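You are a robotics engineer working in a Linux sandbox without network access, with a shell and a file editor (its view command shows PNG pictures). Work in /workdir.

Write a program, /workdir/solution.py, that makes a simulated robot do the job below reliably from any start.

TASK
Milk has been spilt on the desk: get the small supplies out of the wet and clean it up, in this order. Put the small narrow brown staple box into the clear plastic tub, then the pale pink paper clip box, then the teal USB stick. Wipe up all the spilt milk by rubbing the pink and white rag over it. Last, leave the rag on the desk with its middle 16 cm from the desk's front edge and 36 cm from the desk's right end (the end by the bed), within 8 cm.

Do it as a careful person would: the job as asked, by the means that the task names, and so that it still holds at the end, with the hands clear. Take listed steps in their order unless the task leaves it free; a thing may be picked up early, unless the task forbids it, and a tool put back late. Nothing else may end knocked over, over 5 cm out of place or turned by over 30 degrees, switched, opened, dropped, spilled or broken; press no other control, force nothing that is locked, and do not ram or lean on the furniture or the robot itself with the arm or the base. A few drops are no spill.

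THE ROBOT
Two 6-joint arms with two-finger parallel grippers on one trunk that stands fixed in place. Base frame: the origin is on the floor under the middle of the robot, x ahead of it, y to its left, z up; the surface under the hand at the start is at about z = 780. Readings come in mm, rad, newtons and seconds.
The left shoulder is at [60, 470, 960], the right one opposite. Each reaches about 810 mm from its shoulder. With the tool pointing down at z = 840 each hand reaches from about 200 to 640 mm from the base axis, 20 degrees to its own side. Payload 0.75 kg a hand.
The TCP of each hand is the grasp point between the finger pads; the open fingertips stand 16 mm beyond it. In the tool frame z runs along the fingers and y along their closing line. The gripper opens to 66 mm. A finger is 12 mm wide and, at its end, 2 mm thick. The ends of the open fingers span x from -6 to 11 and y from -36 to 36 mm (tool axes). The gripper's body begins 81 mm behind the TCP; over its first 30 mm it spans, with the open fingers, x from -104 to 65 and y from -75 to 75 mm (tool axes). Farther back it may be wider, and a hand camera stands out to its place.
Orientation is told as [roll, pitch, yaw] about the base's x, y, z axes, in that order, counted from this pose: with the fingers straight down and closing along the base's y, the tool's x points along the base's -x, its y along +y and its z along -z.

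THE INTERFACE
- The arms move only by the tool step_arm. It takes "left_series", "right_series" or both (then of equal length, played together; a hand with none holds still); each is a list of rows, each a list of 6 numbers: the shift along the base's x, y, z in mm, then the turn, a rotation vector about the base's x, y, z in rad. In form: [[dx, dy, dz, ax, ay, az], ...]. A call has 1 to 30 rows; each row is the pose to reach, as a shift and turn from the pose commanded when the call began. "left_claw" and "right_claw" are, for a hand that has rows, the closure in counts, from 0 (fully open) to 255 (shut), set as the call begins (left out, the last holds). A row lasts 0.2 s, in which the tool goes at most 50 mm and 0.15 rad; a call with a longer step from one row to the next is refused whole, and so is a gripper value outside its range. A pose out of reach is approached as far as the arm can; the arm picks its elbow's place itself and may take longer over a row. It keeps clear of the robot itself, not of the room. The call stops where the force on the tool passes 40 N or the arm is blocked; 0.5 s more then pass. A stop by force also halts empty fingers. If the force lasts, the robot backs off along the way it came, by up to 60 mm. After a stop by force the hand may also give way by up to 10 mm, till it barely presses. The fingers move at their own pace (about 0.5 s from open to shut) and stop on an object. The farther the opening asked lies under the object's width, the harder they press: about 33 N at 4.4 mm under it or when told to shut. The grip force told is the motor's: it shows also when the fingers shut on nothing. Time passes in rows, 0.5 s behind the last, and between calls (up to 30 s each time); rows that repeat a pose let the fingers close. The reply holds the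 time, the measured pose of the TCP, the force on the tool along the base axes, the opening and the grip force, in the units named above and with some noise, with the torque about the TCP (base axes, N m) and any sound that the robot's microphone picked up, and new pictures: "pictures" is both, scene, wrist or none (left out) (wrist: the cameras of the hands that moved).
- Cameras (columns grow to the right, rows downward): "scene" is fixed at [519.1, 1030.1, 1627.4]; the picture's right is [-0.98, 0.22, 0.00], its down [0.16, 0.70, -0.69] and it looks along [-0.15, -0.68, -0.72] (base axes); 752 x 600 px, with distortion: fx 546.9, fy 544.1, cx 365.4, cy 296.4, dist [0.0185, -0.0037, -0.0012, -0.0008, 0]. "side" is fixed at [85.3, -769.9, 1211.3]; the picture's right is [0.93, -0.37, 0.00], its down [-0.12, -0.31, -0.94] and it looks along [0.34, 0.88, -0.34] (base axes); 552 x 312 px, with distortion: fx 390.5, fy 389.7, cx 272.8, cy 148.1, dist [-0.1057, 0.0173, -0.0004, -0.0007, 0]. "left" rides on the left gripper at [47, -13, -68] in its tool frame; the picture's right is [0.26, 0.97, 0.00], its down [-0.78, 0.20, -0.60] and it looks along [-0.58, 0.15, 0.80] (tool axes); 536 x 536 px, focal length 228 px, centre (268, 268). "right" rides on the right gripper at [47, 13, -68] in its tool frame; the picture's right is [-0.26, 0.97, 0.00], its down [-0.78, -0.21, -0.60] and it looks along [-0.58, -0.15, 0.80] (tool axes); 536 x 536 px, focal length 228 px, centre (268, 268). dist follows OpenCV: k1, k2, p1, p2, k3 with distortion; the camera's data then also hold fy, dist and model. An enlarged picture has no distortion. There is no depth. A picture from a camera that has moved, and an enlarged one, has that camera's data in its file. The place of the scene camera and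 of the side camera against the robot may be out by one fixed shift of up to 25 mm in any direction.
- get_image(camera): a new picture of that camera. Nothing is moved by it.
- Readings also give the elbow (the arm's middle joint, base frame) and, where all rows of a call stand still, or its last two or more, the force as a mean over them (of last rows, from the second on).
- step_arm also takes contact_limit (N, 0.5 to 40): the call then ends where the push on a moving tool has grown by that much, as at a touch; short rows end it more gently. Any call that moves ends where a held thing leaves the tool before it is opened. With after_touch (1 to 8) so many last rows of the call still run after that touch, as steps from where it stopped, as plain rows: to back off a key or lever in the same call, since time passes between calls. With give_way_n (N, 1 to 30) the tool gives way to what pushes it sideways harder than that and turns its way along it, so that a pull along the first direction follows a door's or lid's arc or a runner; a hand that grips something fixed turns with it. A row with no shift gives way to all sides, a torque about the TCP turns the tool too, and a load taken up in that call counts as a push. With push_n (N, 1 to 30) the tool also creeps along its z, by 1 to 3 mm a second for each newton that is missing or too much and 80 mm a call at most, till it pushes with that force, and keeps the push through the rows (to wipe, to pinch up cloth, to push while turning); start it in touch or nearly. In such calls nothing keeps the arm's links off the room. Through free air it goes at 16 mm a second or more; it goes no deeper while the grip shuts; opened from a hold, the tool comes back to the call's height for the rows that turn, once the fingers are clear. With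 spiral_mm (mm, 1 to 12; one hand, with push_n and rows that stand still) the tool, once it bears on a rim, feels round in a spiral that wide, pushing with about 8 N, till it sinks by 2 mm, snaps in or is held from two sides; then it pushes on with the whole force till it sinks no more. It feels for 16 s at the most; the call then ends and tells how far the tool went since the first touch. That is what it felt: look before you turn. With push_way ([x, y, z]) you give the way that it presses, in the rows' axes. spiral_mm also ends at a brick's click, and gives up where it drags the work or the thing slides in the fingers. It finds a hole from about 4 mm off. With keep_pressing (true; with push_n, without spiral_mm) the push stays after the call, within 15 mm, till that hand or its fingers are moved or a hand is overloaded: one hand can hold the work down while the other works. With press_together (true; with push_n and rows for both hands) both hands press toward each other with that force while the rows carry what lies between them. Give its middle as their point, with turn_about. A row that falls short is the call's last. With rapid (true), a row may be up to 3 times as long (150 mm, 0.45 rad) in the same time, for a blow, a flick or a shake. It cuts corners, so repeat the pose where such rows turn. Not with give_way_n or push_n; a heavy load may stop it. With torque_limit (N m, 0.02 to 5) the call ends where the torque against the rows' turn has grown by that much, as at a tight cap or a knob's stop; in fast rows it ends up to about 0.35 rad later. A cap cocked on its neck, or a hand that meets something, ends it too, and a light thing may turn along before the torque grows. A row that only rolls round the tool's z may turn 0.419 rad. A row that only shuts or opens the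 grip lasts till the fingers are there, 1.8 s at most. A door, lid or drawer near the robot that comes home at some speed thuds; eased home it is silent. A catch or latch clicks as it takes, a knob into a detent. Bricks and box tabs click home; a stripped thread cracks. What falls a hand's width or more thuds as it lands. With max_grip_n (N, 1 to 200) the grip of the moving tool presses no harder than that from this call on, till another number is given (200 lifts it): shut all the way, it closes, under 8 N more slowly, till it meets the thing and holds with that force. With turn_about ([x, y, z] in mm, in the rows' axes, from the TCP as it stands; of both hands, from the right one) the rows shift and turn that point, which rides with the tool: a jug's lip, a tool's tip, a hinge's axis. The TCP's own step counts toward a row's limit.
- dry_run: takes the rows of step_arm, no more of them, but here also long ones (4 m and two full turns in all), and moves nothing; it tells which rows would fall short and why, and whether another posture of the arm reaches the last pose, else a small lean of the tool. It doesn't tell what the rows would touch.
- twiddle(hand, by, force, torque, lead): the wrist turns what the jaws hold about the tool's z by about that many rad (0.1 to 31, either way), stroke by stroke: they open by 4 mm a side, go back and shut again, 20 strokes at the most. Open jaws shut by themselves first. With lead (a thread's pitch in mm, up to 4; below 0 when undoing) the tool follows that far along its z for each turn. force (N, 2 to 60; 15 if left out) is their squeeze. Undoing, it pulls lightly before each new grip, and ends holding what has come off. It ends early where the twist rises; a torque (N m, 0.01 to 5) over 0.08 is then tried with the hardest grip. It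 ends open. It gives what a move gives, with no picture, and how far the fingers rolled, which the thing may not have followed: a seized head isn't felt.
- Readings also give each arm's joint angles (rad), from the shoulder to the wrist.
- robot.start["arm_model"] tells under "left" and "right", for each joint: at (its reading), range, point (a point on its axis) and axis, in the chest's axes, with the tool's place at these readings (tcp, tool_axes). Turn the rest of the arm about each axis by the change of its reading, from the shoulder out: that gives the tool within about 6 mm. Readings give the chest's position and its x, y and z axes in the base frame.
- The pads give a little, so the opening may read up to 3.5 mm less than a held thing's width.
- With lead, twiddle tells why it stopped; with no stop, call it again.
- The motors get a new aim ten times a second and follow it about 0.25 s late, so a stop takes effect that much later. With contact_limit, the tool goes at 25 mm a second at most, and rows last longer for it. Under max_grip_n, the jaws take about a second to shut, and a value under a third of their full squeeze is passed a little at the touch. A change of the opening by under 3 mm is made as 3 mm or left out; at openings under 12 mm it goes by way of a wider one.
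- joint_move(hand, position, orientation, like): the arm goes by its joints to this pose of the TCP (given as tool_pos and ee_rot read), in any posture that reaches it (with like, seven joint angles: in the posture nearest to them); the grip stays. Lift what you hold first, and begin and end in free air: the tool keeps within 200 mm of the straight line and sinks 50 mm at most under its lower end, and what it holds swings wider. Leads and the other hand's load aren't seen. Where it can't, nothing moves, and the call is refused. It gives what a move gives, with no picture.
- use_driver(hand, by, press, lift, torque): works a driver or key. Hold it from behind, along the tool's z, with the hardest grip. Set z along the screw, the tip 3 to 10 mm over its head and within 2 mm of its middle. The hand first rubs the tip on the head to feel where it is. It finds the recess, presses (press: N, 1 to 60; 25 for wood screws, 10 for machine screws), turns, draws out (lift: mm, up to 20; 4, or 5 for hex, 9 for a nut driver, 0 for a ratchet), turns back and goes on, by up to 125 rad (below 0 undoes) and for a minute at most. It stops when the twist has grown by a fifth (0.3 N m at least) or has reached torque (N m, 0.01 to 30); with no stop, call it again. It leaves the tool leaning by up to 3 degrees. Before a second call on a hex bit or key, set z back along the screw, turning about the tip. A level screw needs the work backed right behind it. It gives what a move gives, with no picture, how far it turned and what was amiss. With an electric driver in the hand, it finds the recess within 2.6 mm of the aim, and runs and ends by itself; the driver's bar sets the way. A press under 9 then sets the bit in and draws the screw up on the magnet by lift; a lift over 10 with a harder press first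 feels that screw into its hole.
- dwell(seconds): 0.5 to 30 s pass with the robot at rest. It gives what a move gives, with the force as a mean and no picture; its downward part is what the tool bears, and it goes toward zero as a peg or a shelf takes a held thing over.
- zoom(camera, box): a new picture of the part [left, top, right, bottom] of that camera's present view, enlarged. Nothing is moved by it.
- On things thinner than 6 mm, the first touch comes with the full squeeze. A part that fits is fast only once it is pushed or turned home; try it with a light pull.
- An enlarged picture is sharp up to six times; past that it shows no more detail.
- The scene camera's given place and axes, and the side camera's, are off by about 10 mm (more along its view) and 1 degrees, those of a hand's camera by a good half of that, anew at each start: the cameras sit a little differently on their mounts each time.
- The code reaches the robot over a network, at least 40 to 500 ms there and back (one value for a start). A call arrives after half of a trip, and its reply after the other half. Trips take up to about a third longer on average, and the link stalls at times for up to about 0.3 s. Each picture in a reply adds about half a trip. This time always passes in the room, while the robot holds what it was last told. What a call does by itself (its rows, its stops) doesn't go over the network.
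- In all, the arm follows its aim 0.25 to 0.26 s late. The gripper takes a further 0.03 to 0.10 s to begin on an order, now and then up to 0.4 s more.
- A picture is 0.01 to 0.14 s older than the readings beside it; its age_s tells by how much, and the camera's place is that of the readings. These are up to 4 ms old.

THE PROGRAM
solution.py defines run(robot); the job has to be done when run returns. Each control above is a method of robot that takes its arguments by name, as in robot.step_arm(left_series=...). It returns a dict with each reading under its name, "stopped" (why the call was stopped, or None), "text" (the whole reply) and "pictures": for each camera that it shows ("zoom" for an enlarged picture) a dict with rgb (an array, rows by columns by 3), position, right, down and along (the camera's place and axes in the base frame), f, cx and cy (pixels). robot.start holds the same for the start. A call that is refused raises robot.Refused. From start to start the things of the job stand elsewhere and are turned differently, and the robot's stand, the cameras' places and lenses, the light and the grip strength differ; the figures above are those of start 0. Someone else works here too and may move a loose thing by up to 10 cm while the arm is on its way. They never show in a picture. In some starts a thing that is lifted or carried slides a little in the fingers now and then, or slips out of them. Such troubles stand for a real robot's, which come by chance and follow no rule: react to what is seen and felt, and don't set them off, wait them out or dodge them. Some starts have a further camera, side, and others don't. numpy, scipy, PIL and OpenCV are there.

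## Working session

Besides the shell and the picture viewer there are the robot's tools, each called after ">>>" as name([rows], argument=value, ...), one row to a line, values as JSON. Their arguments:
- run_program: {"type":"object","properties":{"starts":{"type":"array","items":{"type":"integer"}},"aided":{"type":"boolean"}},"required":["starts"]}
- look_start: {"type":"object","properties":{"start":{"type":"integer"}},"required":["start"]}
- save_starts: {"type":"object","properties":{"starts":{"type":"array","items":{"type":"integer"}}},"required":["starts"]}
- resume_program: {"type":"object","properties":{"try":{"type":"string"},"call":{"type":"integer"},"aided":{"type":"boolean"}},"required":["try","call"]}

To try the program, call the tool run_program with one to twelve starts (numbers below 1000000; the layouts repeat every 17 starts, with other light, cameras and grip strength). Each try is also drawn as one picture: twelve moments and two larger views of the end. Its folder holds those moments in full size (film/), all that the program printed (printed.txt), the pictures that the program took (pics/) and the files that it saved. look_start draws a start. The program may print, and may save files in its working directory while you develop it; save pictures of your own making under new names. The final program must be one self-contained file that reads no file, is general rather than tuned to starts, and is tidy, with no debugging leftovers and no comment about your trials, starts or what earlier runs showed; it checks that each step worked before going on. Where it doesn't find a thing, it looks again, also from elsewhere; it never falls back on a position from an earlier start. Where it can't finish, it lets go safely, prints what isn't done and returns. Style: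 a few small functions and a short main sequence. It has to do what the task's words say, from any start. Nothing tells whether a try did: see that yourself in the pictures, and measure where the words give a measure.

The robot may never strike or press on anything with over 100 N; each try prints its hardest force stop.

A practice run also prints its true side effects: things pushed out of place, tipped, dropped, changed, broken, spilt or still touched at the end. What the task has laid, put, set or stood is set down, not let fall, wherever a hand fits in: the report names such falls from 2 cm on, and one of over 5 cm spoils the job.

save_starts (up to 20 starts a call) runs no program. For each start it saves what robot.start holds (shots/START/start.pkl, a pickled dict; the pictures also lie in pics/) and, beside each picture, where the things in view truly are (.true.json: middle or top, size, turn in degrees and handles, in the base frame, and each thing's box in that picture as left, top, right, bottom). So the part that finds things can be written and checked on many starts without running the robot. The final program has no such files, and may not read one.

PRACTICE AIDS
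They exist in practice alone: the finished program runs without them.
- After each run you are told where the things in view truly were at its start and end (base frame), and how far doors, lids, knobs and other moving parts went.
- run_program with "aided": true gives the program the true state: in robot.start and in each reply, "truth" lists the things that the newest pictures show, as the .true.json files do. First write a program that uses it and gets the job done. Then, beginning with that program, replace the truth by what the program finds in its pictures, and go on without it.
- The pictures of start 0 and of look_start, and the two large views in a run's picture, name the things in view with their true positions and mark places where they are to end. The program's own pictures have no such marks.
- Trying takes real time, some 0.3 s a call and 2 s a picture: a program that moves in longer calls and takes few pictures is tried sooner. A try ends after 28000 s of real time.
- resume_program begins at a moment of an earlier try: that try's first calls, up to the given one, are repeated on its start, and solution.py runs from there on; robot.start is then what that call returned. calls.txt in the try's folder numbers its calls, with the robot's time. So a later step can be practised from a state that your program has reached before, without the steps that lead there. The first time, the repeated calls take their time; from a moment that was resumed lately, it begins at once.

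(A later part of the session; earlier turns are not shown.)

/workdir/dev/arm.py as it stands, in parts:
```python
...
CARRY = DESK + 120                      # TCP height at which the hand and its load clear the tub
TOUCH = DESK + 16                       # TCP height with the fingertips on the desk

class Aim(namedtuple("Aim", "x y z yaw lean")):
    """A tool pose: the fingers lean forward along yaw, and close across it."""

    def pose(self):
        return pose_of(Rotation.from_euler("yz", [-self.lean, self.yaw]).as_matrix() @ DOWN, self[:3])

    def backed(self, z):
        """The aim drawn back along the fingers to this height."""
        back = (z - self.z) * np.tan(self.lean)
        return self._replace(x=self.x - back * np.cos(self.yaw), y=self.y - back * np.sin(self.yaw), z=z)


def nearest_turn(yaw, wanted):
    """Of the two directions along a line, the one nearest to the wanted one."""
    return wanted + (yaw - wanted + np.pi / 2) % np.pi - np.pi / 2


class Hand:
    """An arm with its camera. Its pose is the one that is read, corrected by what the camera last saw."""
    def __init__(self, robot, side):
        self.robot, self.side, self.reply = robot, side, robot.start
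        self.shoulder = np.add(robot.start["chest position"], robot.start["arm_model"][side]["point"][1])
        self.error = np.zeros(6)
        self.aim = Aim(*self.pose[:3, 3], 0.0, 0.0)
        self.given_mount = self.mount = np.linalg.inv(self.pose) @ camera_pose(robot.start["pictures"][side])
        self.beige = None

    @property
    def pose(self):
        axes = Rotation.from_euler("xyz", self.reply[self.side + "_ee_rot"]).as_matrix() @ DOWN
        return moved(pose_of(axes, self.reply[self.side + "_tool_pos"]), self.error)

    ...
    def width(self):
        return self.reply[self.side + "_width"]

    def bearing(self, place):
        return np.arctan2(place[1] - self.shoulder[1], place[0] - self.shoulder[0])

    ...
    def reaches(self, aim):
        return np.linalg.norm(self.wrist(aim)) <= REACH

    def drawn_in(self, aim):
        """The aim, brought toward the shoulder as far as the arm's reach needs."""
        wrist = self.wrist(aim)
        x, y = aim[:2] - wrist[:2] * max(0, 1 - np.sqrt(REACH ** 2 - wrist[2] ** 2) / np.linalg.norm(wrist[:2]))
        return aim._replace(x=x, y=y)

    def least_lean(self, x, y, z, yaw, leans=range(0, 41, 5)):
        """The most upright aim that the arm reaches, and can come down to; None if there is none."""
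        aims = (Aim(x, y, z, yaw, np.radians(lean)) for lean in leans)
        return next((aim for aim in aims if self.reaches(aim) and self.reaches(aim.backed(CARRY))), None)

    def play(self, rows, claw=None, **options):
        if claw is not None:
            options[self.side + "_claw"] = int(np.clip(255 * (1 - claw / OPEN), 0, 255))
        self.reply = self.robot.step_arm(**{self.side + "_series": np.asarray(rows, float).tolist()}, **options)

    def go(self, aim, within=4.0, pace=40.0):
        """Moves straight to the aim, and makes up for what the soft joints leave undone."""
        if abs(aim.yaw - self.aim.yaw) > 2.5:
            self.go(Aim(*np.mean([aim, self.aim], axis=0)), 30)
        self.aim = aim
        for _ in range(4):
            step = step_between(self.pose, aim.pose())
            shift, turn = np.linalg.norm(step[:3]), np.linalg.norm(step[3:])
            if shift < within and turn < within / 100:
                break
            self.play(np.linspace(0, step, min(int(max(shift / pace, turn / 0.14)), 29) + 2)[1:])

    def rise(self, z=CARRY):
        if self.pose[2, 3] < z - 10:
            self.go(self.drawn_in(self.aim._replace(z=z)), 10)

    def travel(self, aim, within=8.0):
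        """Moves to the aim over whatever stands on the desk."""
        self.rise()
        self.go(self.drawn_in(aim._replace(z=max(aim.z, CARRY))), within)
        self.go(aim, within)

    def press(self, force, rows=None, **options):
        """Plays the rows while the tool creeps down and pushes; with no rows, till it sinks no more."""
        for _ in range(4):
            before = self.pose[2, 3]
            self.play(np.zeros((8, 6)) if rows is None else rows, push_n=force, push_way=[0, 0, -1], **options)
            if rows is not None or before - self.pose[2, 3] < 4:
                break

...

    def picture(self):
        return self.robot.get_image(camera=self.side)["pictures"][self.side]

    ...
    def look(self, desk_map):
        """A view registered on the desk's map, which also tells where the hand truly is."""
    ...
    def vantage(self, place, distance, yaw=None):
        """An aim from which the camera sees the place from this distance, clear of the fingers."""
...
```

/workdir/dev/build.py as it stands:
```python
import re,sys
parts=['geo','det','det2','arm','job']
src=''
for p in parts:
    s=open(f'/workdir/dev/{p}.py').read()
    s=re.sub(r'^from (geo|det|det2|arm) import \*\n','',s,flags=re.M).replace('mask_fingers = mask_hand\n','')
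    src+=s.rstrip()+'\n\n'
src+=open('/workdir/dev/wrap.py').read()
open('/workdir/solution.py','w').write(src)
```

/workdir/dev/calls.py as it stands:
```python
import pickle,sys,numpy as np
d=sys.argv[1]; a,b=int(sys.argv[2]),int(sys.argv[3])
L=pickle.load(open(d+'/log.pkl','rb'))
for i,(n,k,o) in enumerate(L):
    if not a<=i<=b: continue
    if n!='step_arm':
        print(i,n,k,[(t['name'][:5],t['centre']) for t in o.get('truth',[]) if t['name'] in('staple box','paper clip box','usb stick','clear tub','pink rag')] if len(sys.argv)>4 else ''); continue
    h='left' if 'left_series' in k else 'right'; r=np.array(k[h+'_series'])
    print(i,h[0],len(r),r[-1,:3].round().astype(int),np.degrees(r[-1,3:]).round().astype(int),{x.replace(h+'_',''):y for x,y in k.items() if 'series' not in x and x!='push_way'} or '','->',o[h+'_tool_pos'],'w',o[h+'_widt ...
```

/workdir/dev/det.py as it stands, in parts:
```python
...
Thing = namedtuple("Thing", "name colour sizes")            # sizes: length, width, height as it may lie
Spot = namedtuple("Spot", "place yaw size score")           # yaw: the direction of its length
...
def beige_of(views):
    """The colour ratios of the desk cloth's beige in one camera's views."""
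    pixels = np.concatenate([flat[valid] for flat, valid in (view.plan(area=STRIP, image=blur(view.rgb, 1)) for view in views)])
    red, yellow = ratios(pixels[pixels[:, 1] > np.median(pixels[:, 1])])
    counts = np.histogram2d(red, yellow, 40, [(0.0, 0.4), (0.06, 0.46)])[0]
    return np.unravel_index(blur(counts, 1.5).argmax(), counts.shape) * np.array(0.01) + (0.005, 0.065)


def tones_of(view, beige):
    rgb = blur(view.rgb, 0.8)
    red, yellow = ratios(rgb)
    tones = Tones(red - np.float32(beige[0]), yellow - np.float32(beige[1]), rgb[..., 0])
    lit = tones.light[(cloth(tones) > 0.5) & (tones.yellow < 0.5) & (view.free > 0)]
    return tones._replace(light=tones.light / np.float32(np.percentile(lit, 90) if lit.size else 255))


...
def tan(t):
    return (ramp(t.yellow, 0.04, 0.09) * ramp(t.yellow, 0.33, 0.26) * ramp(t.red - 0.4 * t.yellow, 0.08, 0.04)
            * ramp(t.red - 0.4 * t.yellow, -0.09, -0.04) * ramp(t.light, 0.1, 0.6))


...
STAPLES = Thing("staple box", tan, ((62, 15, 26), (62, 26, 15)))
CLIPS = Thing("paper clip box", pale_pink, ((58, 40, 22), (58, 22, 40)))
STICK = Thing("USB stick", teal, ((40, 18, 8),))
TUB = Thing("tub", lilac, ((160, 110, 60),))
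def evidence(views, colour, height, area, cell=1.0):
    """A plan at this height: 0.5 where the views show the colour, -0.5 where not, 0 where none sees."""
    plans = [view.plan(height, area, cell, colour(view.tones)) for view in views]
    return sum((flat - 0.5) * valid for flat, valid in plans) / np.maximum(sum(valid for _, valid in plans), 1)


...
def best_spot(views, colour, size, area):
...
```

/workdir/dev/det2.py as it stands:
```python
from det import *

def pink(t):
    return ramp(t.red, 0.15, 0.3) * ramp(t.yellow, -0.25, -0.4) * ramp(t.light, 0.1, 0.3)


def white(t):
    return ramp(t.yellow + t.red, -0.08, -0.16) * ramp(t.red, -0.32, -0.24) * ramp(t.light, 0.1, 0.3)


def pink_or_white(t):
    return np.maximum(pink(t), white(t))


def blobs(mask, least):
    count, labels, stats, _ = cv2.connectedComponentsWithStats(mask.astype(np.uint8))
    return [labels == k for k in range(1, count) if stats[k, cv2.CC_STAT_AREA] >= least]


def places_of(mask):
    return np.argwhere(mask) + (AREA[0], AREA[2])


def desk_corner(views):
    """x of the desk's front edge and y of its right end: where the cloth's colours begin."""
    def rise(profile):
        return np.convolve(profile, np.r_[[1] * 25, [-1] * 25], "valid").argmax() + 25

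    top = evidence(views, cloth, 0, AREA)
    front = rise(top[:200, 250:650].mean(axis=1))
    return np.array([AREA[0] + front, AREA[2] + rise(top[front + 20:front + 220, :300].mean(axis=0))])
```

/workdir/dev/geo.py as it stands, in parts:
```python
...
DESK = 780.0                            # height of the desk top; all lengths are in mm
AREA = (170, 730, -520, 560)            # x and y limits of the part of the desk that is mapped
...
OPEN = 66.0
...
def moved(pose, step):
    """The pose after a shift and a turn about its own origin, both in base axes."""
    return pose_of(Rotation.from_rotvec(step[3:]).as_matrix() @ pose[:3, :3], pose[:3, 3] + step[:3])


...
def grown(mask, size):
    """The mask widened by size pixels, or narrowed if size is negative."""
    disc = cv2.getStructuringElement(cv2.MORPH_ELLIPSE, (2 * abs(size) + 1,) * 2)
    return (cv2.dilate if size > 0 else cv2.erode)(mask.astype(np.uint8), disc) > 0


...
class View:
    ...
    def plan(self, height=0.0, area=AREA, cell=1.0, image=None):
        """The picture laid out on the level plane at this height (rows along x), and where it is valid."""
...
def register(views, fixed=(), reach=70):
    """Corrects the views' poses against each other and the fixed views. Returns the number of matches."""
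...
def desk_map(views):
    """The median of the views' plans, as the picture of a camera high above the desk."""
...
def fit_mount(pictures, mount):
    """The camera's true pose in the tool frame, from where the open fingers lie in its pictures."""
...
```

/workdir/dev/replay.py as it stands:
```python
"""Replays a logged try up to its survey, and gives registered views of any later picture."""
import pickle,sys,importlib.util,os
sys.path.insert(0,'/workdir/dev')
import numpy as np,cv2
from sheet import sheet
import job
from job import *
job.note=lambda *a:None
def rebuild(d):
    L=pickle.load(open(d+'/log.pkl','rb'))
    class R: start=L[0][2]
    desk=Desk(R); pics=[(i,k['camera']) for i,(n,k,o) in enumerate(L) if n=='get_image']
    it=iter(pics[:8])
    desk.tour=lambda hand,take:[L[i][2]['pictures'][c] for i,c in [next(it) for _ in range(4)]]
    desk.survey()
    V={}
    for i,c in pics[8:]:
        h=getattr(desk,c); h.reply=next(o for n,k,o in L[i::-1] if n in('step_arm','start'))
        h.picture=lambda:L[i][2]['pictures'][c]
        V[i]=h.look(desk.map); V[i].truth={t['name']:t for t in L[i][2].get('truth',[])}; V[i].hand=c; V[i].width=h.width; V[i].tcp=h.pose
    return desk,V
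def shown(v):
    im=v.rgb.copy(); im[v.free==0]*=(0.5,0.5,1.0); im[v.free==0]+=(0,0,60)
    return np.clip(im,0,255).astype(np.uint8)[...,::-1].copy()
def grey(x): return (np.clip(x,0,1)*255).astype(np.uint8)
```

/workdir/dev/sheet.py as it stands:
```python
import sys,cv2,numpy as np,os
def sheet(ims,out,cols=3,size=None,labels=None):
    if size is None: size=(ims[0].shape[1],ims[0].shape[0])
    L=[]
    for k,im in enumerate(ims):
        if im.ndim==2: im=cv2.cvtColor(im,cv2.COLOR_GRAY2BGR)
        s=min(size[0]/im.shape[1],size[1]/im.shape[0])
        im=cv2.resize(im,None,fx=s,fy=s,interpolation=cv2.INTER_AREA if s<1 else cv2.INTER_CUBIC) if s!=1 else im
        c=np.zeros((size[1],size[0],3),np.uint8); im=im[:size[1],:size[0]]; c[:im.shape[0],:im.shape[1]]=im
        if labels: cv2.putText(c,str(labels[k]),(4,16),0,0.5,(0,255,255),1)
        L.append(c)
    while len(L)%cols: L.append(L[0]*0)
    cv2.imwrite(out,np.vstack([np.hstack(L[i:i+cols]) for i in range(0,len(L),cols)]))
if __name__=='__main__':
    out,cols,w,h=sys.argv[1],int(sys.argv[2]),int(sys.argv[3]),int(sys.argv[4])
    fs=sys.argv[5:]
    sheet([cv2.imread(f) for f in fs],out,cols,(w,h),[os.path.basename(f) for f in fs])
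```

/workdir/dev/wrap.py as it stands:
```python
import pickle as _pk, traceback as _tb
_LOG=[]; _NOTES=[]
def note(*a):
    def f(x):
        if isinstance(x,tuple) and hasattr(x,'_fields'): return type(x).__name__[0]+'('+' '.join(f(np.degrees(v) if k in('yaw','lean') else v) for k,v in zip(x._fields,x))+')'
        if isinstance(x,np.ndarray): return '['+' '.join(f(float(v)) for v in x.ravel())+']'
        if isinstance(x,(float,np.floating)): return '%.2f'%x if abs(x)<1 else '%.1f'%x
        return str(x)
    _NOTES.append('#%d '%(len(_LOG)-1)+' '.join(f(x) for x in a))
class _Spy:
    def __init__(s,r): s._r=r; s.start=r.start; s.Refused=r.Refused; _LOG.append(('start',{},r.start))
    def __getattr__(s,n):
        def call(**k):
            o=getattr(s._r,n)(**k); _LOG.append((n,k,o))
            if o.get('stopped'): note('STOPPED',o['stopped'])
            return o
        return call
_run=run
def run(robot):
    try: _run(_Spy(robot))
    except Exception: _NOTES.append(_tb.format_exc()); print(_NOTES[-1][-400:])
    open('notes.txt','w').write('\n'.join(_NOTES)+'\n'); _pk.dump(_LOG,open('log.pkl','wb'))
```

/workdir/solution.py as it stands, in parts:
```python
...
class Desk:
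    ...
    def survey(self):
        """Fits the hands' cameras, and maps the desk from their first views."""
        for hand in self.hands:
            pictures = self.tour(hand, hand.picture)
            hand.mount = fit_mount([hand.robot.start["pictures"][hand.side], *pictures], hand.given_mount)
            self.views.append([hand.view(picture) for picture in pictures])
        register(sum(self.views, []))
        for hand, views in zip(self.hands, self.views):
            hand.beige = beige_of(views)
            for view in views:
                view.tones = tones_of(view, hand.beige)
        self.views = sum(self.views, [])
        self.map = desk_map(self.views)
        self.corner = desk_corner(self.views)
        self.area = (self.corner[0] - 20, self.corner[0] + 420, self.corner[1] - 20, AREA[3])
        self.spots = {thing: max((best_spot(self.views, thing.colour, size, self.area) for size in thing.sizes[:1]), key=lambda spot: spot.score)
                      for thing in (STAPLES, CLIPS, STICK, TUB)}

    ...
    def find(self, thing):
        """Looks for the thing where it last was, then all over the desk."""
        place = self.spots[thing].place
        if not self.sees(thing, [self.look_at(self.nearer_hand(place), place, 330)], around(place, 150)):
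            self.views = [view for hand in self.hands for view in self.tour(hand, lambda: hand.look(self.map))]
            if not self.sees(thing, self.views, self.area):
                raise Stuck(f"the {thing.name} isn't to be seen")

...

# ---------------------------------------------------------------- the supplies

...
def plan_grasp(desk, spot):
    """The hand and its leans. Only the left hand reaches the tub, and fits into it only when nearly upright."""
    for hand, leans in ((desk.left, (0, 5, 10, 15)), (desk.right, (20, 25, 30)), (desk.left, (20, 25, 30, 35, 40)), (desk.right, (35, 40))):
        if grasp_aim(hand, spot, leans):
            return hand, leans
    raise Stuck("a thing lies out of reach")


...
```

View /workdir/view/a.png

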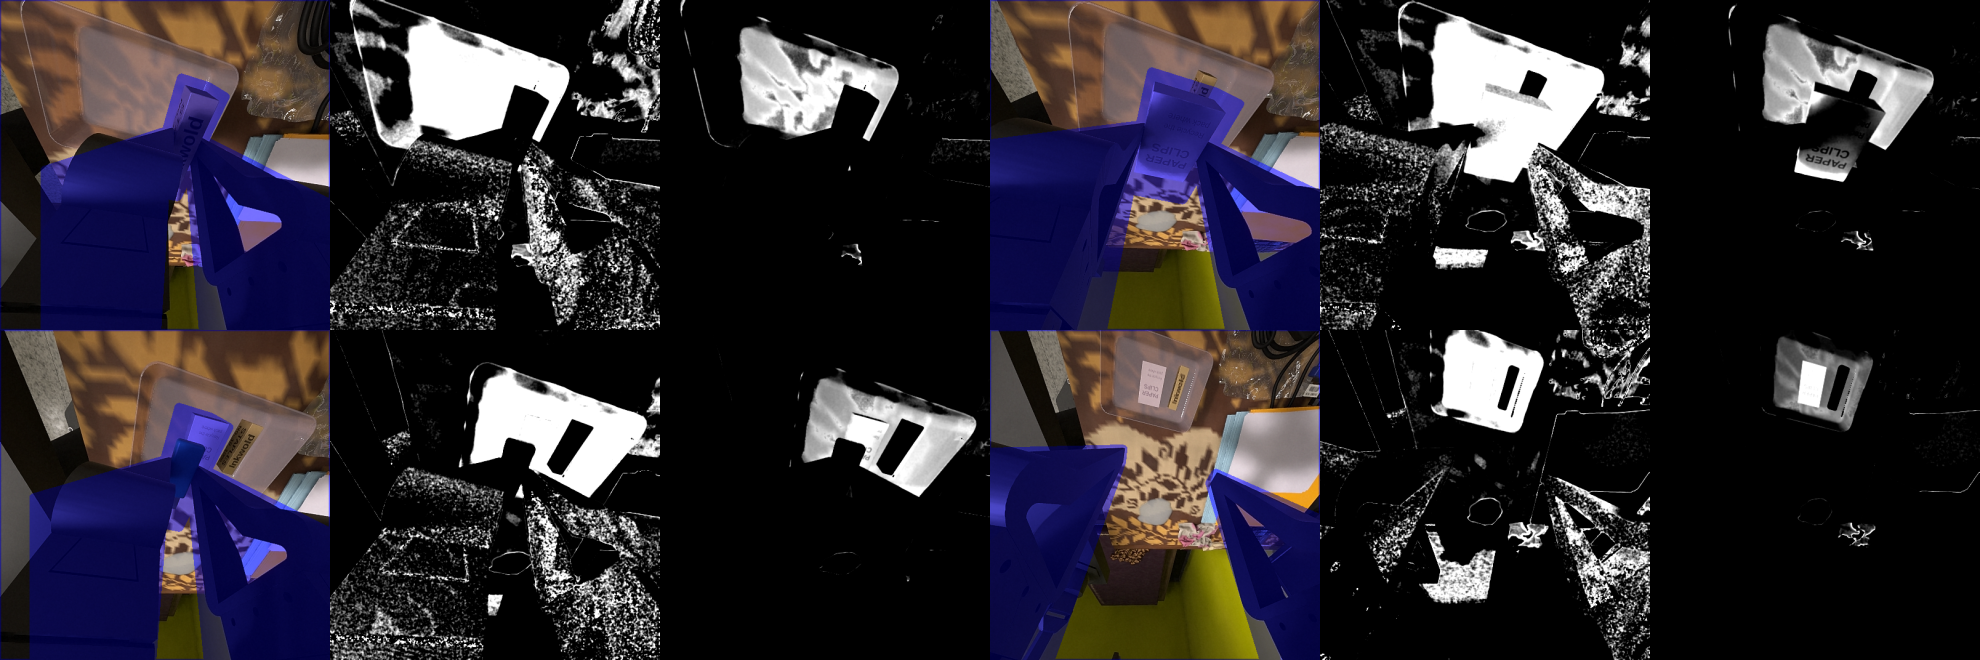

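```bash
cd /workdir; python3 - <<'E'
s=open('dev/det2.py').read()
a=s.index('def blobs'); 
s=s[:a]+'''RAG = Thing("rag", pink_or_white, ())


def blobs(mask):
    """The mask's connected parts, without specks and threads."""
    count, labels = cv2.connectedComponents(np.uint8(grown(grown(grown(mask, -3), 8), -5)))
    return [labels == k for k in range(1, count)]


def places_of(mask, area):
    return np.argwhere(mask) + (area[0], area[2])


def rag_spot(views, area):
    """The middle of the pink and white patch that holds the most pink."""
    pinks = evidence(views, pink, 10, area) > 0
    patch = max(blobs(evidence(views, pink_or_white, 10, area) > 0), key=lambda blob: pinks[blob].sum(), default=pinks)
    middle = places_of(patch, area).mean(axis=0) if patch.any() else np.zeros(2)
    return Spot(middle, 0.0, (), min(pinks[patch].sum() / 300, patch.sum() / 6000, 1))


def locate(thing, views, area):
    if thing is RAG:
        return rag_spot(views, area)
    return max((best_spot(views, thing.colour, size, area) for size in thing.sizes), key=lambda spot: spot.score)


def puddles(views, area, others):
    """The places of white patches that the desk cloth surrounds, and that are none of the other spots."""
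    clothed = evidence(views, cloth, 0, area) > 0
    found = [places_of(blob, area) for blob in blobs(evidence(views, white, 0, area) > 0)
             if clothed[grown(blob, 12) & ~grown(blob, 6)].mean() > 0.7]
    found = [places for places in found if all(np.linalg.norm(places - spot.place, axis=1).min() > 15 for spot in others)]
    return np.concatenate([np.zeros((0, 2)), *found])


'''+s[s.index('def desk_corner'):]
open('dev/det2.py','w').write(s)

s=open('dev/arm.py').read()
s=s.replace('''class Aim(''','''class Slipped(Exception):
    pass


class Aim(''')
s=s.replace('''        self.beige = None
''','''        self.beige = None
        self.held = 0.0                 # width of what the fingers hold
''')
s=s.replace('''**options)

    def go(self, aim, within=4.0, pace=40.0):''','''**options)
        if self.held and (self.width < self.held / 3 or "left the tool" in (self.reply["stopped"] or "")):
            self.held = 0.0
            raise Slipped

    def go(self, aim, within=4.0, pace=40.0, tries=4):''')
s=s.replace('''        for _ in range(4):
            step = step_between''','''        for _ in range(tries):
            step = step_between''')
a=s.index('    def press('); b=s.index('    def picture')
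s=s[:a]+'''    def press(self, rows=np.zeros((8, 6)), **options):
        """Plays the rows while the tool creeps down and pushes lightly."""
        self.play(rows, push_n=5, push_way=[0, 0, -1], **options)

    def touch(self):
        """Feels down for the surface, then takes the push off it."""
        self.press()
        self.play([[0, 0, 10, 0, 0, 0]])

    def open(self, width=OPEN):
        self.held = 0.0
        self.play(np.zeros((2, 6)), width)

    def shut(self, force, least, **options):
        """Closes the fingers. True if they hold something of at least this width."""
        self.play(np.zeros((4, 6)), 0, max_grip_n=force, **options)
        self.held = self.width if self.width > least else 0.0
        return self.held > 0

'''+s[b:]
open('dev/arm.py','w').write(s)
E
cat > dev/job.py <<'E'
from arm import *

# ---------------------------------------------------------------- what is known of the desk

LOOKOUTS = {"left": ((300, 130, 1070), (440, 170, 1050), (430, 370, 1070), (300, 380, 1070)),
            "right": ((300, -130, 1070), (440, -130, 1050), (500, -330, 1050), (300, -350, 1070))}
SURE = 0.42                             # least score at which a thing counts as seen
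ATTEMPTS = 12


class Stuck(Exception):
    pass


def heading(yaw):
    return np.array([np.cos(yaw), np.sin(yaw)])


def apart(one, other):
    return np.hypot(one[0] - other[0], one[1] - other[1])


class Desk:
    """The two hands, the desk's map, and the spots where the things were last seen."""

    def __init__(self, robot):
        self.left, self.right = self.hands = Hand(robot, "left"), Hand(robot, "right")
        self.views, self.spots = [], {}

    def survey(self):
        """Fits the hands' cameras, and maps the desk from their first views."""
        own = {}
        for hand in self.hands:
            pictures = []
            for place in LOOKOUTS[hand.side]:
                hand.go(Aim(*place, 0, 0), 25)
                pictures.append(hand.picture())
            hand.mount = fit_mount([hand.robot.start["pictures"][hand.side], *pictures], hand.given_mount)
            own[hand] = [hand.view(picture) for picture in pictures]
            self.views += own[hand]
        register(self.views)
        for hand, views in own.items():
            hand.beige = beige_of(views)
            for view in views:
                view.tones = tones_of(view, hand.beige)
        self.map = desk_map(self.views)
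        self.corner = desk_corner(self.views)
        self.area = (self.corner[0] - 10, self.corner[0] + 450, self.corner[1], AREA[3])
        self.spots = {thing: locate(thing, self.views, self.area) for thing in (STAPLES, CLIPS, STICK, TUB, RAG)}
        self.milk = puddles(self.views, self.area, self.spots.values())

    def around(self, place, half):
        """The part of the desk top near a place."""
        x, y = np.clip(np.int32(place[:2]), self.area[::2], self.area[1::2])
        return max(x - half, self.area[0]), min(x + half, self.area[1]), max(y - half, self.area[2]), min(y + half, self.area[3])

    def make_way(self, hand):
        """Parks the other hand, unless it holds something."""
        other = self.right if hand is self.left else self.left
        if not other.held:
            other.travel(Aim(*LOOKOUTS[other.side][-1], 0, 0), 40)

    def look_at(self, place, distance=330, yaw=None, hand=None):
        hand = hand or min(self.hands, key=lambda hand: apart(place, hand.shoulder))
        self.make_way(hand)
        hand.travel(hand.vantage(place, distance, yaw), 20)
        return hand.look(self.map)

    def search(self, place):
        """Views of this place, then of the whole desk from near to far, each with the area it is meant to show."""
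        others = [self.corner + (x, y) for x in (80, 200, 320) for y in range(130, 900, 220)]
        for place in (place, *sorted(others, key=lambda other: apart(other, place))):
            yield self.look_at(place, 360), self.around(place, 190)

    def sees(self, thing, view, area, least=SURE):
        """Whether the view shows the thing within the area. If so, its spot is noted."""
        spot = locate(thing, [view], area)
        note("sees", thing.name, spot)
        if spot.score > least:
            self.spots[thing] = spot._replace(yaw=nearest_turn(spot.yaw, self.spots[thing].yaw))
        return spot.score > least

    def expect(self, thing, place):
        self.spots[thing] = self.spots[thing]._replace(place=np.array(place[:2]))

    def find(self, thing):
        if not any(self.sees(thing, *sight) for sight in self.search(self.spots[thing].place)):
            raise Stuck(f"the {thing.name} isn't to be seen")

    def look_into_tub(self):
        """A view from right above the tub, which is followed if it has moved."""
        for _ in range(3):
            tub = self.spots[TUB]
            view = self.look_at(tub.place, 330, tub.yaw + np.pi / 2, self.left)
            if not self.sees(TUB, view, self.around(tub.place, 220), 0.3):
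                self.find(TUB)
            elif apart(tub.place, self.spots[TUB].place) < 20:
                break
        return view

    def tub_holds(self, thing):
        """Whether the thing is seen in the tub, with brightness judged against the tub's own floor."""
        view, tub = self.look_into_tub(), self.spots[TUB]
        light, _ = view.plan(area=self.around(tub.place, 50), image=view.tones.light)
        view.tones = view.tones._replace(light=view.tones.light * np.float32(0.52 / np.percentile(light, 40)))
        spot = locate(thing, [view], self.around(tub.place, 110))
        offset = abs(np.array([heading(tub.yaw), heading(tub.yaw + np.pi / 2)]) @ (spot.place - tub.place))
        note("in tub", thing.name, spot, offset)
        return spot.score > 0.35 and np.all(offset < np.array(tub.size[:2]) / 2)


# ---------------------------------------------------------------- the supplies

UPRIGHT = (0, 5, 10, 15)                # leans, in degrees, at which the hand fits into the tub


def plan_grasp(desk, spot):
    """A hand and its aim. Only the left hand reaches the tub; any other grasp serves to bring the thing closer."""
    z = TOUCH + (9 if spot.size[2] > 12 else 4)
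    for hand, leans in ((desk.left, UPRIGHT), (desk.right, (20, 25, 30)), (desk.left, (20, 25, 30, 35, 40)), (desk.right, (35, 40))):
        aim = hand.least_lean(*spot.place, z, nearest_turn(spot.yaw, hand.bearing(spot.place)), leans)
        if aim:
            return hand, aim, leans is UPRIGHT
    raise Stuck("a thing lies out of reach")


def pick_up(desk, thing, hand, aim):
    """Comes down on the thing in steps, looking before each, and lifts it. False if it has moved or isn't held."""
    desk.make_way(hand)
    hand.travel(aim.backed(CARRY))
    for z in (DESK + 80, DESK + 52, aim.z):
        if not desk.sees(thing, hand.look(desk.map), desk.around(aim, 90)) or apart(desk.spots[thing].place, aim) > 15:
            return False
        spot = desk.spots[thing]
        aim = aim._replace(x=spot.place[0], y=spot.place[1], yaw=nearest_turn(spot.yaw, aim.yaw))
        if z > aim.z:
            hand.go(aim.backed(z))
    hand.open(spot.size[1] + 24)
    hand.go(aim, 0, 12, 1)
    if thing is STICK:
        hand.touch()
    note("down", hand.pose[:3, 3], aim)
    if hand.pose[2, 3] > aim.z + 9 or not hand.shut(12, 8):
        return False
    hand.go(aim.backed(CARRY), 10, 25)
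    return True


def set_down(hand, aim):
    """Lowers what the hand holds till it stands, and lets go. False if it meets something higher up."""
    hand.go(aim._replace(z=aim.z + 65))
    hand.go(aim._replace(z=aim.z + 40), 0, 12, 1)
    if hand.pose[2, 3] > aim.z + 52:
        return False
    hand.go(aim._replace(z=aim.z + 4), 0, 12, 1)
    hand.touch()
    note("set", hand.width, hand.pose[:3, 3], aim)
    hand.open(hand.width + 9)
    return True


def bring_closer(desk, thing, hand):
    """Sets the thing down where the left hand can take it upright, as far as may be from all else."""
    clear = grown(grown(evidence(desk.views, cloth, 0, desk.area) > 0, 2), -2)
    room = cv2.distanceTransform(np.uint8(clear), cv2.DIST_L2, 3)[::10, ::10]
    places = places_of(room > 0, (0, 0, 0, 0)) * 10 + desk.area[::2]
    for place in places[np.argsort(-room[room > 0])]:
        aim = hand.aim._replace(x=place[0], y=place[1], z=CARRY, yaw=hand.bearing(place))
        if hand.reaches(aim) and desk.left.reaches(aim._replace(x=aim.x + 15, y=aim.y - 15, lean=0)):
            break
    hand.travel(aim)
    set_down(hand, aim._replace(z=TOUCH + 7))
    desk.spots[thing] = desk.spots[thing]._replace(place=place, yaw=aim.yaw)


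def put_in_tub(desk, thing, slot):
    """Carries the thing to its slot along the tub's length, sees that the tub is still there, and sets it down."""
    hand = desk.left
    for checks in (True, True, False):
        tub = desk.spots[TUB]
        place = tub.place + slot * heading(tub.yaw)
        aim = Aim(*place, TOUCH + 10, nearest_turn(tub.yaw + np.pi / 2, hand.bearing(place)), hand.aim.lean)
        hand.travel(aim._replace(z=CARRY))
        seen = locate(TUB, [hand.look(desk.map)], desk.around(tub.place, 220))
        note("tub", tub, seen)
        if (not checks or seen.score > 0.15 and apart(seen.place, tub.place) < 25) and set_down(hand, aim):
            desk.expect(thing, place)
            return
        desk.look_into_tub()
    raise Stuck("the way into the tub is blocked")


def stow(desk, thing, slot):
    for _ in range(ATTEMPTS):
        hand, aim, direct = plan_grasp(desk, desk.spots[thing])
        try:
            if pick_up(desk, thing, hand, aim):
                put_in_tub(desk, thing, slot) if direct else bring_closer(desk, thing, hand)
        except Slipped:
            note("SLIP", hand.pose[:3, 3])
            desk.expect(thing, hand.pose[:3, 3])
        hand.rise()
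        hand.open()
        if apart(desk.spots[thing].place, desk.spots[TUB].place) < 160 and desk.tub_holds(thing):
            return
        desk.find(thing)
    raise Stuck(f"the {thing.name} didn't stay in the hand")


# ---------------------------------------------------------------- the rag

HANG = DESK + 175                       # TCP height at which the rag hangs clear of the desk


def take_rag(desk):
    """Pinches the rag up by its middle with the right hand."""
    hand = desk.right
    for attempt in range(ATTEMPTS):
        hand.rise()
        hand.open()
        desk.find(RAG)
        place = desk.spots[RAG].place + (attempt > 1) * 15 * heading(2.4 * attempt)
        aim = hand.least_lean(*place, TOUCH + 20, hand.bearing(place))
        if aim is None:
            raise Stuck("the rag lies out of reach")
        desk.make_way(hand)
        hand.travel(aim.backed(CARRY))
        for z in (DESK + 65, aim.z):
            under = evidence([hand.look(desk.map)], pink_or_white, 15, desk.around(aim, 30))
            note("under", under.mean(), (under > 0).sum() / max((under != 0).sum(), 1))
            if under.mean() < 0.05:
                break
            hand.go(aim.backed(z), 6)
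        else:
            hand.press()
            hand.press()
            note("pinch", hand.pose[:3, 3], aim)
            if hand.shut(200, 0.8, push_n=5, push_way=[0, 0, -1]):
                note("pinched", hand.width)
                return
    raise Stuck("the rag couldn't be pinched up")


def lower_rag(hand, place, lean):
    aim = Aim(*place, TOUCH + 15, hand.bearing(place), lean)
    hand.rise(HANG)
    hand.travel(hand.drawn_in(aim._replace(z=HANG)), 15)
    hand.go(aim, 8, 25)
    hand.press()


def strokes(places, yaw, margin):
    """Points 20 mm apart on a path that runs to and fro over the places, along yaw."""
    axes = np.array([heading(yaw), heading(yaw + np.pi / 2)])
    along, across = axes @ places.T
    ends = []
    for k, line in enumerate(np.linspace(across.min(), across.max(), int(np.ptp(across) / 25) + 2)):
        near = along[abs(across - line) <= abs(across - line).min() + 20]
        ends += [(near.min() - margin, line), (near.max() + margin, line)][::(-1) ** k]
    ends = np.array(ends) @ axes
    return np.concatenate([np.linspace(a, b, int(apart(a, b) / 20) + 2)[1:] for a, b in zip(ends, ends[1:])])


def rub(desk, places, yaw):
    hand = desk.right
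    path = strokes(places, yaw, 25)
    far = max(path, key=lambda point: apart(point, hand.shoulder))
    aim = hand.least_lean(*far, TOUCH, hand.bearing(path[0]))
    if aim is None:
        raise Stuck("the milk lies out of reach")
    desk.make_way(hand)
    lower_rag(hand, path[0], aim.lean)
    for first in range(0, len(path), 28):
        shifts = np.r_[[hand.pose[:2, 3]], path[first:first + 28]] - hand.pose[:2, 3]
        hand.press(np.c_[shifts, np.zeros((len(shifts), 4))])
    hand.aim = hand.aim._replace(x=path[-1][0], y=path[-1][1])


def milk_left(desk):
    """Holds the rag aside, and gives the places where the left hand's camera still sees milk."""
    middle = desk.milk.mean(axis=0)
    desk.right.rise(HANG)
    desk.right.travel(Aim(middle[0], desk.corner[1] + 80, HANG, 0, 0), 20)
    view = desk.look_at(middle, 400, hand=desk.left)
    return puddles([view], desk.around(middle, 130), ())


def wipe(desk):
    take_rag(desk)
    for turn in range(3):
        rub(desk, desk.milk, turn * np.pi / 2)
        note("milk left", len(milk_left(desk)))


def leave_rag(desk):
    hand, goal = desk.right, desk.corner + (160, 360)
    desk.make_way(hand)
    lower_rag(hand, goal, hand.least_lean(*goal, TOUCH, hand.bearing(goal)).lean)
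    hand.open()
    hand.rise(HANG)
    desk.expect(RAG, goal)
    desk.find(RAG)
    note("rag off", desk.spots[RAG].place - goal)


def run(robot):
    desk = Desk(robot)
    desk.survey()
    note("spots", *desk.spots.values(), "milk", len(desk.milk), desk.milk.mean(axis=0), desk.corner)
    if MODE != "rag":
        for thing, slot in ((STAPLES, -42), (CLIPS, -3), (STICK, 40)):
            stow(desk, thing, slot)
    if MODE != "supplies":
        wipe(desk)
        leave_rag(desk)
E
sed -i "s|^src+=open('/workdir/dev/wrap.py').read()|src+='MODE=%r\\\\n'%sys.argv[1]+open('/workdir/dev/wrap.py').read()|" dev/build.py; python3 dev/build.py all; python3 -c "import solution"
```

```text
(no output)
```

>>> run_program(starts=[14,10], aided=true)

```text
start 14: the program ran to its end; ended at 198 s after 111 calls; force stops 0; side effects: none; picture: runs/008_start14/film.png
truly, at the start (base frame, mm): staple box middle [516.0, -22.0, 793.0], turned -23.0 degrees; clear tub middle [355.0, 305.0, 810.0], turned -95.0 degrees; paper clip box middle [480.0, 134.0, 791.0], turned 15.0 degrees; usb stick middle [325.0, 49.0, 784.0], turned -90.0 degrees; pink rag middle [619.0, -217.0, 788.0], its own corners [[537.0, -151.0, 781.0], [585.0, -273.0, 781.0], [696.0, -292.0, 785.0], [697.0, -140.0, 781.0]], 46% lying open; front desk strip top [405.0, 335.0, 780.0], turned -90.0 degrees; near power lead middle [636.0, 353.0, 786.0]; crumpled plastic bag middle [646.0, 338.0, 784.0], its own corners [[559.0, 441.0, 787.0], [569.0, 252.0, 780.0], [730.0, 234.0, 781.0], [728.0, 433.0, 780.0]], 80% lying open; video lead middle [707.0, 154.0, 784.0]; near lead plug middle [659.0, 333.0, 800.0], turned 35.0 degrees
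truly, at the end (base frame, mm): staple box middle [516.0, -22.0, 793.0], turned -23.0 degrees; clear tub middle [355.0, 305.0, 810.0], turned -95.0 degrees; paper clip box middle [480.0, 134.0, 791.0], turned 15.0 degrees; usb stick middle [325.0, 49.0, 784.0], turned -90.0 degrees; pink rag middle [619.0, -217.0, 788.0], its own corners [[537.0, -151.0, 781.0], [585.0, -273.0, 781.0], [696.0, -292.0, 785.0], [697.0, -140.0, 781.0]], 46% lying open; front desk strip top [405.0, 335.0, 780.0], turned -90.0 degrees; lower blue folder cover middle [724.0, 37.0, 796.0], turned to -0.0 degrees (shut 0.0, open 178.0); lower blue folder middle [723.0, 37.0, 794.0], turned -86.0 degrees; upper blue folder cover middle [739.0, 44.0, 801.0], turned to -0.0 degrees (shut 0.0, open 178.0); upper blue folder middle [738.0, 44.0, 799.0], turned -86.0 degrees; near power lead middle [636.0, 353.0, 786.0]; left key middle [785.0, -148.0, 796.0], slid to -0.0 (shut 0.0, open 3.0); yellow folder cover middle [771.0, 47.0, 807.0], turned to -0.0 degrees (shut 0.0, open 178.0); down key middle [785.0, -167.0, 796.0], slid to -0.0 (shut 0.0, open 3.0); yellow folder middle [770.0, 47.0, 805.0], turned -84.0 degrees; keyboard cord middle [788.0, -80.0, 789.0]
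truly, parts that move: lower blue folder cover turns from 0 (shut) to 178 (open) degrees: -0 at the start, -0 to -0 on the way, -0 at the end; upper blue folder cover turns from 0 (shut) to 178 (open) degrees: -0 at the start, -0 to -0 on the way, -0 at the end; right key slides from 0 (shut) to 3 (open) mm: -0 at the start, -0 to -0 on the way, -0 at the end; number pad zero key slides from 0 (shut) to 3 (open) mm: -0 at the start, -0 to -0 on the way, -0 at the end; down key slides from 0 (shut) to 3 (open) mm: -0 at the start, -0 to -0 on the way, -0 at the end; number pad dot key slides from 0 (shut) to 3 (open) mm: -0 at the start, -0 to -0 on the way, -0 at the end; number pad enter key slides from 0 (shut) to 3 (open) mm: -0 at the start, -0 to -0 on the way, -0 at the end; number pad three key slides from 0 (shut) to 3 (open) mm: -0 at the start, -0 to -0 on the way, -0 at the end
Traceback (most recent call last):
  File "solution.py", line 848, in run
    try: _run(_Spy(robot))
         ~~~~^^^^^^^^^^^^^
  File "solution.py", line 823, in run
    stow(desk, thing, slot)
    ~~~~^^^^^^^^^^^^^^^^^^^
  File "solution.py", line 718, in stow
    raise Stuck(f"the {thing.name} didn't stay in the hand")
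<run_path>.Stuck: the staple box didn't stay in the hand

start 10: the program ran to its end; ended at 149 s after 167 calls; force stops 0; side effects: none; picture: runs/008_start10/film.png
truly, at the start (base frame, mm): staple box middle [480.0, -25.0, 793.0], turned 24.0 degrees; clear tub middle [273.0, 205.0, 810.0], turned 1.0 degrees; paper clip box middle [387.0, -21.0, 791.0], turned -134.0 degrees; usb stick middle [275.0, -51.0, 784.0], turned -90.0 degrees; pink rag middle [569.0, -317.0, 788.0], its own corners [[487.0, -251.0, 781.0], [535.0, -373.0, 781.0], [646.0, -392.0, 785.0], [647.0, -240.0, 781.0]], 46% lying open; front desk strip top [355.0, 235.0, 780.0], turned -90.0 degrees
truly, at the end (base frame, mm): staple box middle [480.0, -25.0, 793.0], turned 24.0 degrees; clear tub middle [273.0, 205.0, 810.0], turned 1.0 degrees; paper clip box middle [387.0, -21.0, 791.0], turned -134.0 degrees; usb stick middle [275.0, -51.0, 784.0], turned -90.0 degrees; pink rag middle [569.0, -317.0, 788.0], its own corners [[487.0, -251.0, 781.0], [535.0, -373.0, 781.0], [646.0, -392.0, 785.0], [647.0, -240.0, 781.0]], 46% lying open; front desk strip top [355.0, 235.0, 780.0], turned -90.0 degrees; near power lead middle [586.0, 254.0, 786.0]; crumpled plastic bag middle [596.0, 238.0, 784.0], its own corners [[509.0, 341.0, 787.0], [519.0, 152.0, 780.0], [680.0, 134.0, 781.0], [678.0, 334.0, 780.0]], 80% lying open
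truly, parts that move: socket one switch turns from -11 (shut) to 11 (open) degrees: -11 at the start, -11 to -11 on the way, -11 at the end; lower blue folder cover turns from 0 (shut) to 178 (open) degrees: -0 at the start, -0 to -0 on the way, -0 at the end; upper blue folder cover turns from 0 (shut) to 178 (open) degrees: -0 at the start, -0 to -0 on the way, -0 at the end; yellow folder cover turns from 0 (shut) to 178 (open) degrees: -0 at the start, -0 to -0 on the way, -0 at the end; number pad zero key slides from 0 (shut) to 3 (open) mm: -0 at the start, -0 to -0 on the way, -0 at the end; number pad dot key slides from 0 (shut) to 3 (open) mm: -0 at the start, -0 to -0 on the way, -0 at the end; right key slides from 0 (shut) to 3 (open) mm: -0 at the start, -0 to -0 on the way, -0 at the end; down key slides from 0 (shut) to 3 (open) mm: -0 at the start, -0 to -0 on the way, -0 at the end
Traceback (most recent call last):
  File "solution.py", line 848, in run
    try: _run(_Spy(robot))
         ~~~~^^^^^^^^^^^^^
  File "solution.py", line 823, in run
    stow(desk, thing, slot)
    ~~~~^^^^^^^^^^^^^^^^^^^
  File "solution.py", line 718, in stow
    raise Stuck(f"the {thing.name} didn't stay in the hand")
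<run_path>.Stuck: the staple box didn't stay in the hand
```

```bash
cd /workdir; head -8 runs/008_start14/notes.txt; echo; head -10 runs/008_start10/notes.txt; python3 dev/calls.py runs/008_start14 17 28 t;  python3 dev/calls.py runs/008_start10 17 32 t
```

```text
#16 spots S([514.7 -20.0] 158.0 (62, 26, 15) 0.57) S([477.6 134.8] 105.3 (58, 40, 22) 0.72) S([323.0 57.0] 90.0 (40, 18, 8) 0.84) S([354.4 305.2] 175.0 (160, 110, 60) 0.70) S([610.5 -199.8] 0.00 () 1) milk 34825 [528.4 256.2] [263.0 -327.0]
#19 sees staple box S([499.5 -15.0] 157.1 (62, 15, 26) 0.57)
#23 sees staple box S([515.5 -19.4] 157.1 (62, 26, 15) 0.68)
#27 sees staple box S([499.4 -14.9] 156.8 (62, 15, 26) 0.59)
#31 sees staple box S([515.3 -19.2] 157.0 (62, 26, 15) 0.68)
#35 sees staple box S([499.5 -15.1] 157.1 (62, 15, 26) 0.58)
#39 sees staple box S([515.5 -19.3] 156.9 (62, 26, 15) 0.67)
#43 sees staple box S([498.8 -14.6] 157.1 (62, 15, 26) 0.58)

#16 spots S([241.1 -172.9] 84.6 (62, 26, 15) 0.53) S([387.3 -19.2] 136.8 (58, 40, 22) 0.52) S([275.0 -43.0] 90.0 (40, 18, 8) 0.85) S([274.9 208.3] 91.1 (160, 110, 60) 0.67) S([561.6 -308.5] 0.00 () 1) milk 12783 [374.1 -162.5] [225.0 -425.0]
#18 sees staple box S([238.0 -178.1] 79.5 (62, 26, 15) 0.50)
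#20 sees staple box S([237.2 -178.1] 86.8 (62, 26, 15) 0.49)
#24 sees staple box S([284.1 -200.9] 156.4 (62, 15, 26) 0.51)
#28 sees staple box S([242.6 -172.5] 87.8 (62, 26, 15) 0.51)
#30 sees staple box S([238.9 -177.7] 76.1 (62, 26, 15) 0.50)
#35 sees staple box S([236.0 -179.0] 90.0 (62, 26, 15) 0.51)
#38 sees staple box S([284.8 -200.4] 156.8 (62, 15, 26) 0.51)
#43 sees staple box S([242.6 -171.5] 87.1 (62, 26, 15) 0.50)
#45 sees staple box S([238.1 -177.9] 77.2 (62, 26, 15) 0.49)
17 l 12 [ 163 -380 -177] [ -5 -29 -21]  -> [452.3, 11.2, 894.8] w 66.0 0.0 F [-11  15   0] 24.4  
18 l 1 [ 12 -11   5] [-1  0  0]  -> [464.7, -4.0, 900.9] w 66.0 0.1 F [-15  19   0] 25.4  
19 get_image {'camera': 'left'} [('stapl', [516.0, -22.0, 793.0]), ('clear', [355.0, 305.0, 810.0]), ('paper', [480.0, 134.0, 791.0]), ('usb s', [325.0, 49.0, 784.0]), ('pink ', [619.0, -217.0, 788.0])]
20 l 2 [0 0 0] [0 0 0] {'claw': 0} -> [465.6, -4.4, 901.0] w 66.0 0.0 F [-12  17  -1] 27.2  
21 l 12 [-166  379  171] [ 5 29 22]  -> [308.9, 367.5, 1075.9] w 66.0 0.0 F [12 -5  5] 30.4  
22 r 8 [141 265 -14] [  9 -23  45]  -> [440.1, -92.8, 1066.2] w 66.0 0.1 F [-12 -14  -7] 32.8  
23 get_image {'camera': 'right'} [('stapl', [516.0, -22.0, 793.0]), ('clear', [355.0, 305.0, 810.0]), ('paper', [480.0, 134.0, 791.0]), ('usb s', [325.0, 49.0, 784.0]), ('pink ', [619.0, -217.0, 788.0])]
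24 r 8 [-139 -254    6] [-12  21 -45]  -> [305.1, -338.0, 1075.6] w 66.0 0.0 F [11  8  4] 36.2  
25 l 11 [ 155 -371 -174] [ -6 -29 -23]  -> [459.0, 2.1, 900.1] w 66.0 0.0 F [-12  17  -2] 39.2  
26 l 1 [ 5 -6  2] [-1 -1  0]  -> [463.6, -3.9, 901.3] w 66.0 0.0 F [-13  17   0] 40.2  
27 get_image {'camera': 'left'} [('stapl', [516.0, -22.0, 793.0]), ('clear', [355.0, 305.0, 810.0]), ('paper', [480.0, 134.0, 791.0]), ('usb s', [325.0, 49.0, 784.0]), ('pink ', [619.0, -217.0, 788.0])]
28 l 2 [0 0 0] [0 0 0] {'claw': 0} -> [464.4, -4.8, 902.2] w 66.0 0.1 F [-11  17   1] 42.0  
17 r 11 [ -63  146 -184] [ 14 -15  84]  -> [235.4, -209.4, 904.2] w 65.9 0.2 F [ 0 -1  6] 20.6  
18 get_image {'camera': 'right'} [('stapl', [480.0, -25.0, 793.0]), ('clear', [273.0, 205.0, 810.0]), ('paper', [387.0, -21.0, 791.0]), ('usb s', [275.0, -51.0, 784.0]), ('pink ', [569.0, -317.0, 788.0])]
19 r 2 [ -1  11 -47] [-2 -3 -1]  -> [235.0, -198.4, 860.9] w 65.9 0.1 F [4 2 7] 21.9  
20 get_image {'camera': 'right'} [('stapl', [480.0, -25.0, 793.0]), ('clear', [273.0, 205.0, 810.0]), ('paper', [387.0, -21.0, 791.0]), ('usb s', [275.0, -51.0, 784.0]), ('pink ', [569.0, -317.0, 788.0])]
21 r 1 [  2  10 -31] [0 0 8]  -> [232.7, -190.9, 824.1] w 65.9 0.1 F [-1 -3  6] 23.1  
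22 r 1 [4 2 6] [0 0 0]  -> [234.2, -190.4, 825.6] w 65.9 0.0 F [-8 -7 -2] 23.9  
23 r 1 [2 2 4] [1 0 0]  -> [237.6, -188.5, 828.3] w 65.9 0.1 F [-6 -4 -2] 24.7  
24 get_image {'camera': 'right'} [('stapl', [480.0, -25.0, 793.0]), ('clear', [273.0, 205.0, 810.0]), ('paper', [387.0, -21.0, 791.0]), ('usb s', [275.0, -51.0, 784.0]), ('pink ', [569.0, -317.0, 788.0])]
25 r 2 [-2  0 70] [0 0 0]  -> [236.7, -190.2, 891.5] w 65.9 0.1 F [  1   0 -10] 25.9  
26 r 2 [0 0 0] [0 0 0] {'claw': 0} -> [237.2, -190.1, 892.7] w 65.9 0.1 F [  0   0 -10] 26.9  
27 r 6 [ 87   9 182] [-19   6 -36]  -> [325.0, -175.2, 1084.1] w 65.9 0.0 F [-10 -11  -7] 28.7  
28 get_image {'camera': 'right'} [('stapl', [480.0, -25.0, 793.0]), ('clear', [273.0, 205.0, 810.0]), ('paper', [387.0, -21.0, 791.0]), ('usb s', [275.0, -51.0, 784.0]), ('pink ', [569.0, -317.0, 788.0])]
29 r 6 [ -81  -33 -187] [19 -7 35]  -> [245.4, -208.7, 898.2] w 65.9 0.1 F [8 9 0] 30.9  
30 get_image {'camera': 'right'} [('stapl', [480.0, -25.0, 793.0]), ('clear', [273.0, 205.0, 810.0]), ('paper', [387.0, -21.0, 791.0]), ('usb s', [275.0, -51.0, 784.0]), ('pink ', [569.0, -317.0, 788.0])]
31 r 2 [-11  10 -41] [  0   0 -10]  -> [236.3, -199.2, 862.7] w 65.9 0.0 F [2 1 8] 32.1  
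32 r 1 [-1  1 -6] [-1  1  0]  -> [233.2, -199.3, 853.4] w 65.9 0.0 F [-3 -5  3] 33.0  
```

```bash
cd /workdir; cat > dev/t9.py <<'E'
from replay import *
ims=[]
for d,I in(('runs/008_start10',(18,28)),('runs/008_start14',(19,23))):
  desk,V=rebuild(d); print(desk.left.beige,desk.right.beige)
  for v in [V[i] for i in I]+[desk.views[1]]:
    ims+=[np.clip(v.rgb,0,255).astype(np.uint8)[:400,:,::-1],grey(tan(v.tones))[:400]]
sheet(ims,'view/a.png',4,(500,375))
E
python3 dev/t9.py
```

```text
Traceback (most recent call last):
  File "/workdir/dev/t9.py", line 4, in <module>
    desk,V=rebuild(d); print(desk.left.beige,desk.right.beige)
           ~~~~~~~^^^
  File "/workdir/dev/replay.py", line 15, in rebuild
    desk.survey()
    ~~~~~~~~~~~^^
  File "/workdir/dev/job.py", line 36, in survey
    hand.go(Aim(*place, 0, 0), 25)
    ~~~~~~~^^^^^^^^^^^^^^^^^^^^^^^
  File "/workdir/dev/arm.py", line 92, in go
    self.play(np.linspace(0, step, min(int(max(shift / pace, turn / 0.14)), 29) + 2)[1:])
    ~~~~~~~~~^^^^^^^^^^^^^^^^^^^^^^^^^^^^^^^^^^^^^^^^^^^^^^^^^^^^^^^^^^^^^^^^^^^^^^^^^^^^
  File "/workdir/dev/arm.py", line 77, in play
    self.reply = self.robot.step_arm(**{self.side + "_series": np.asarray(rows, float).tolist()}, **options)
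                 ^^^^^^^^^^^^^^^^^^^
AttributeError: type object 'R' has no attribute 'step_arm'
```

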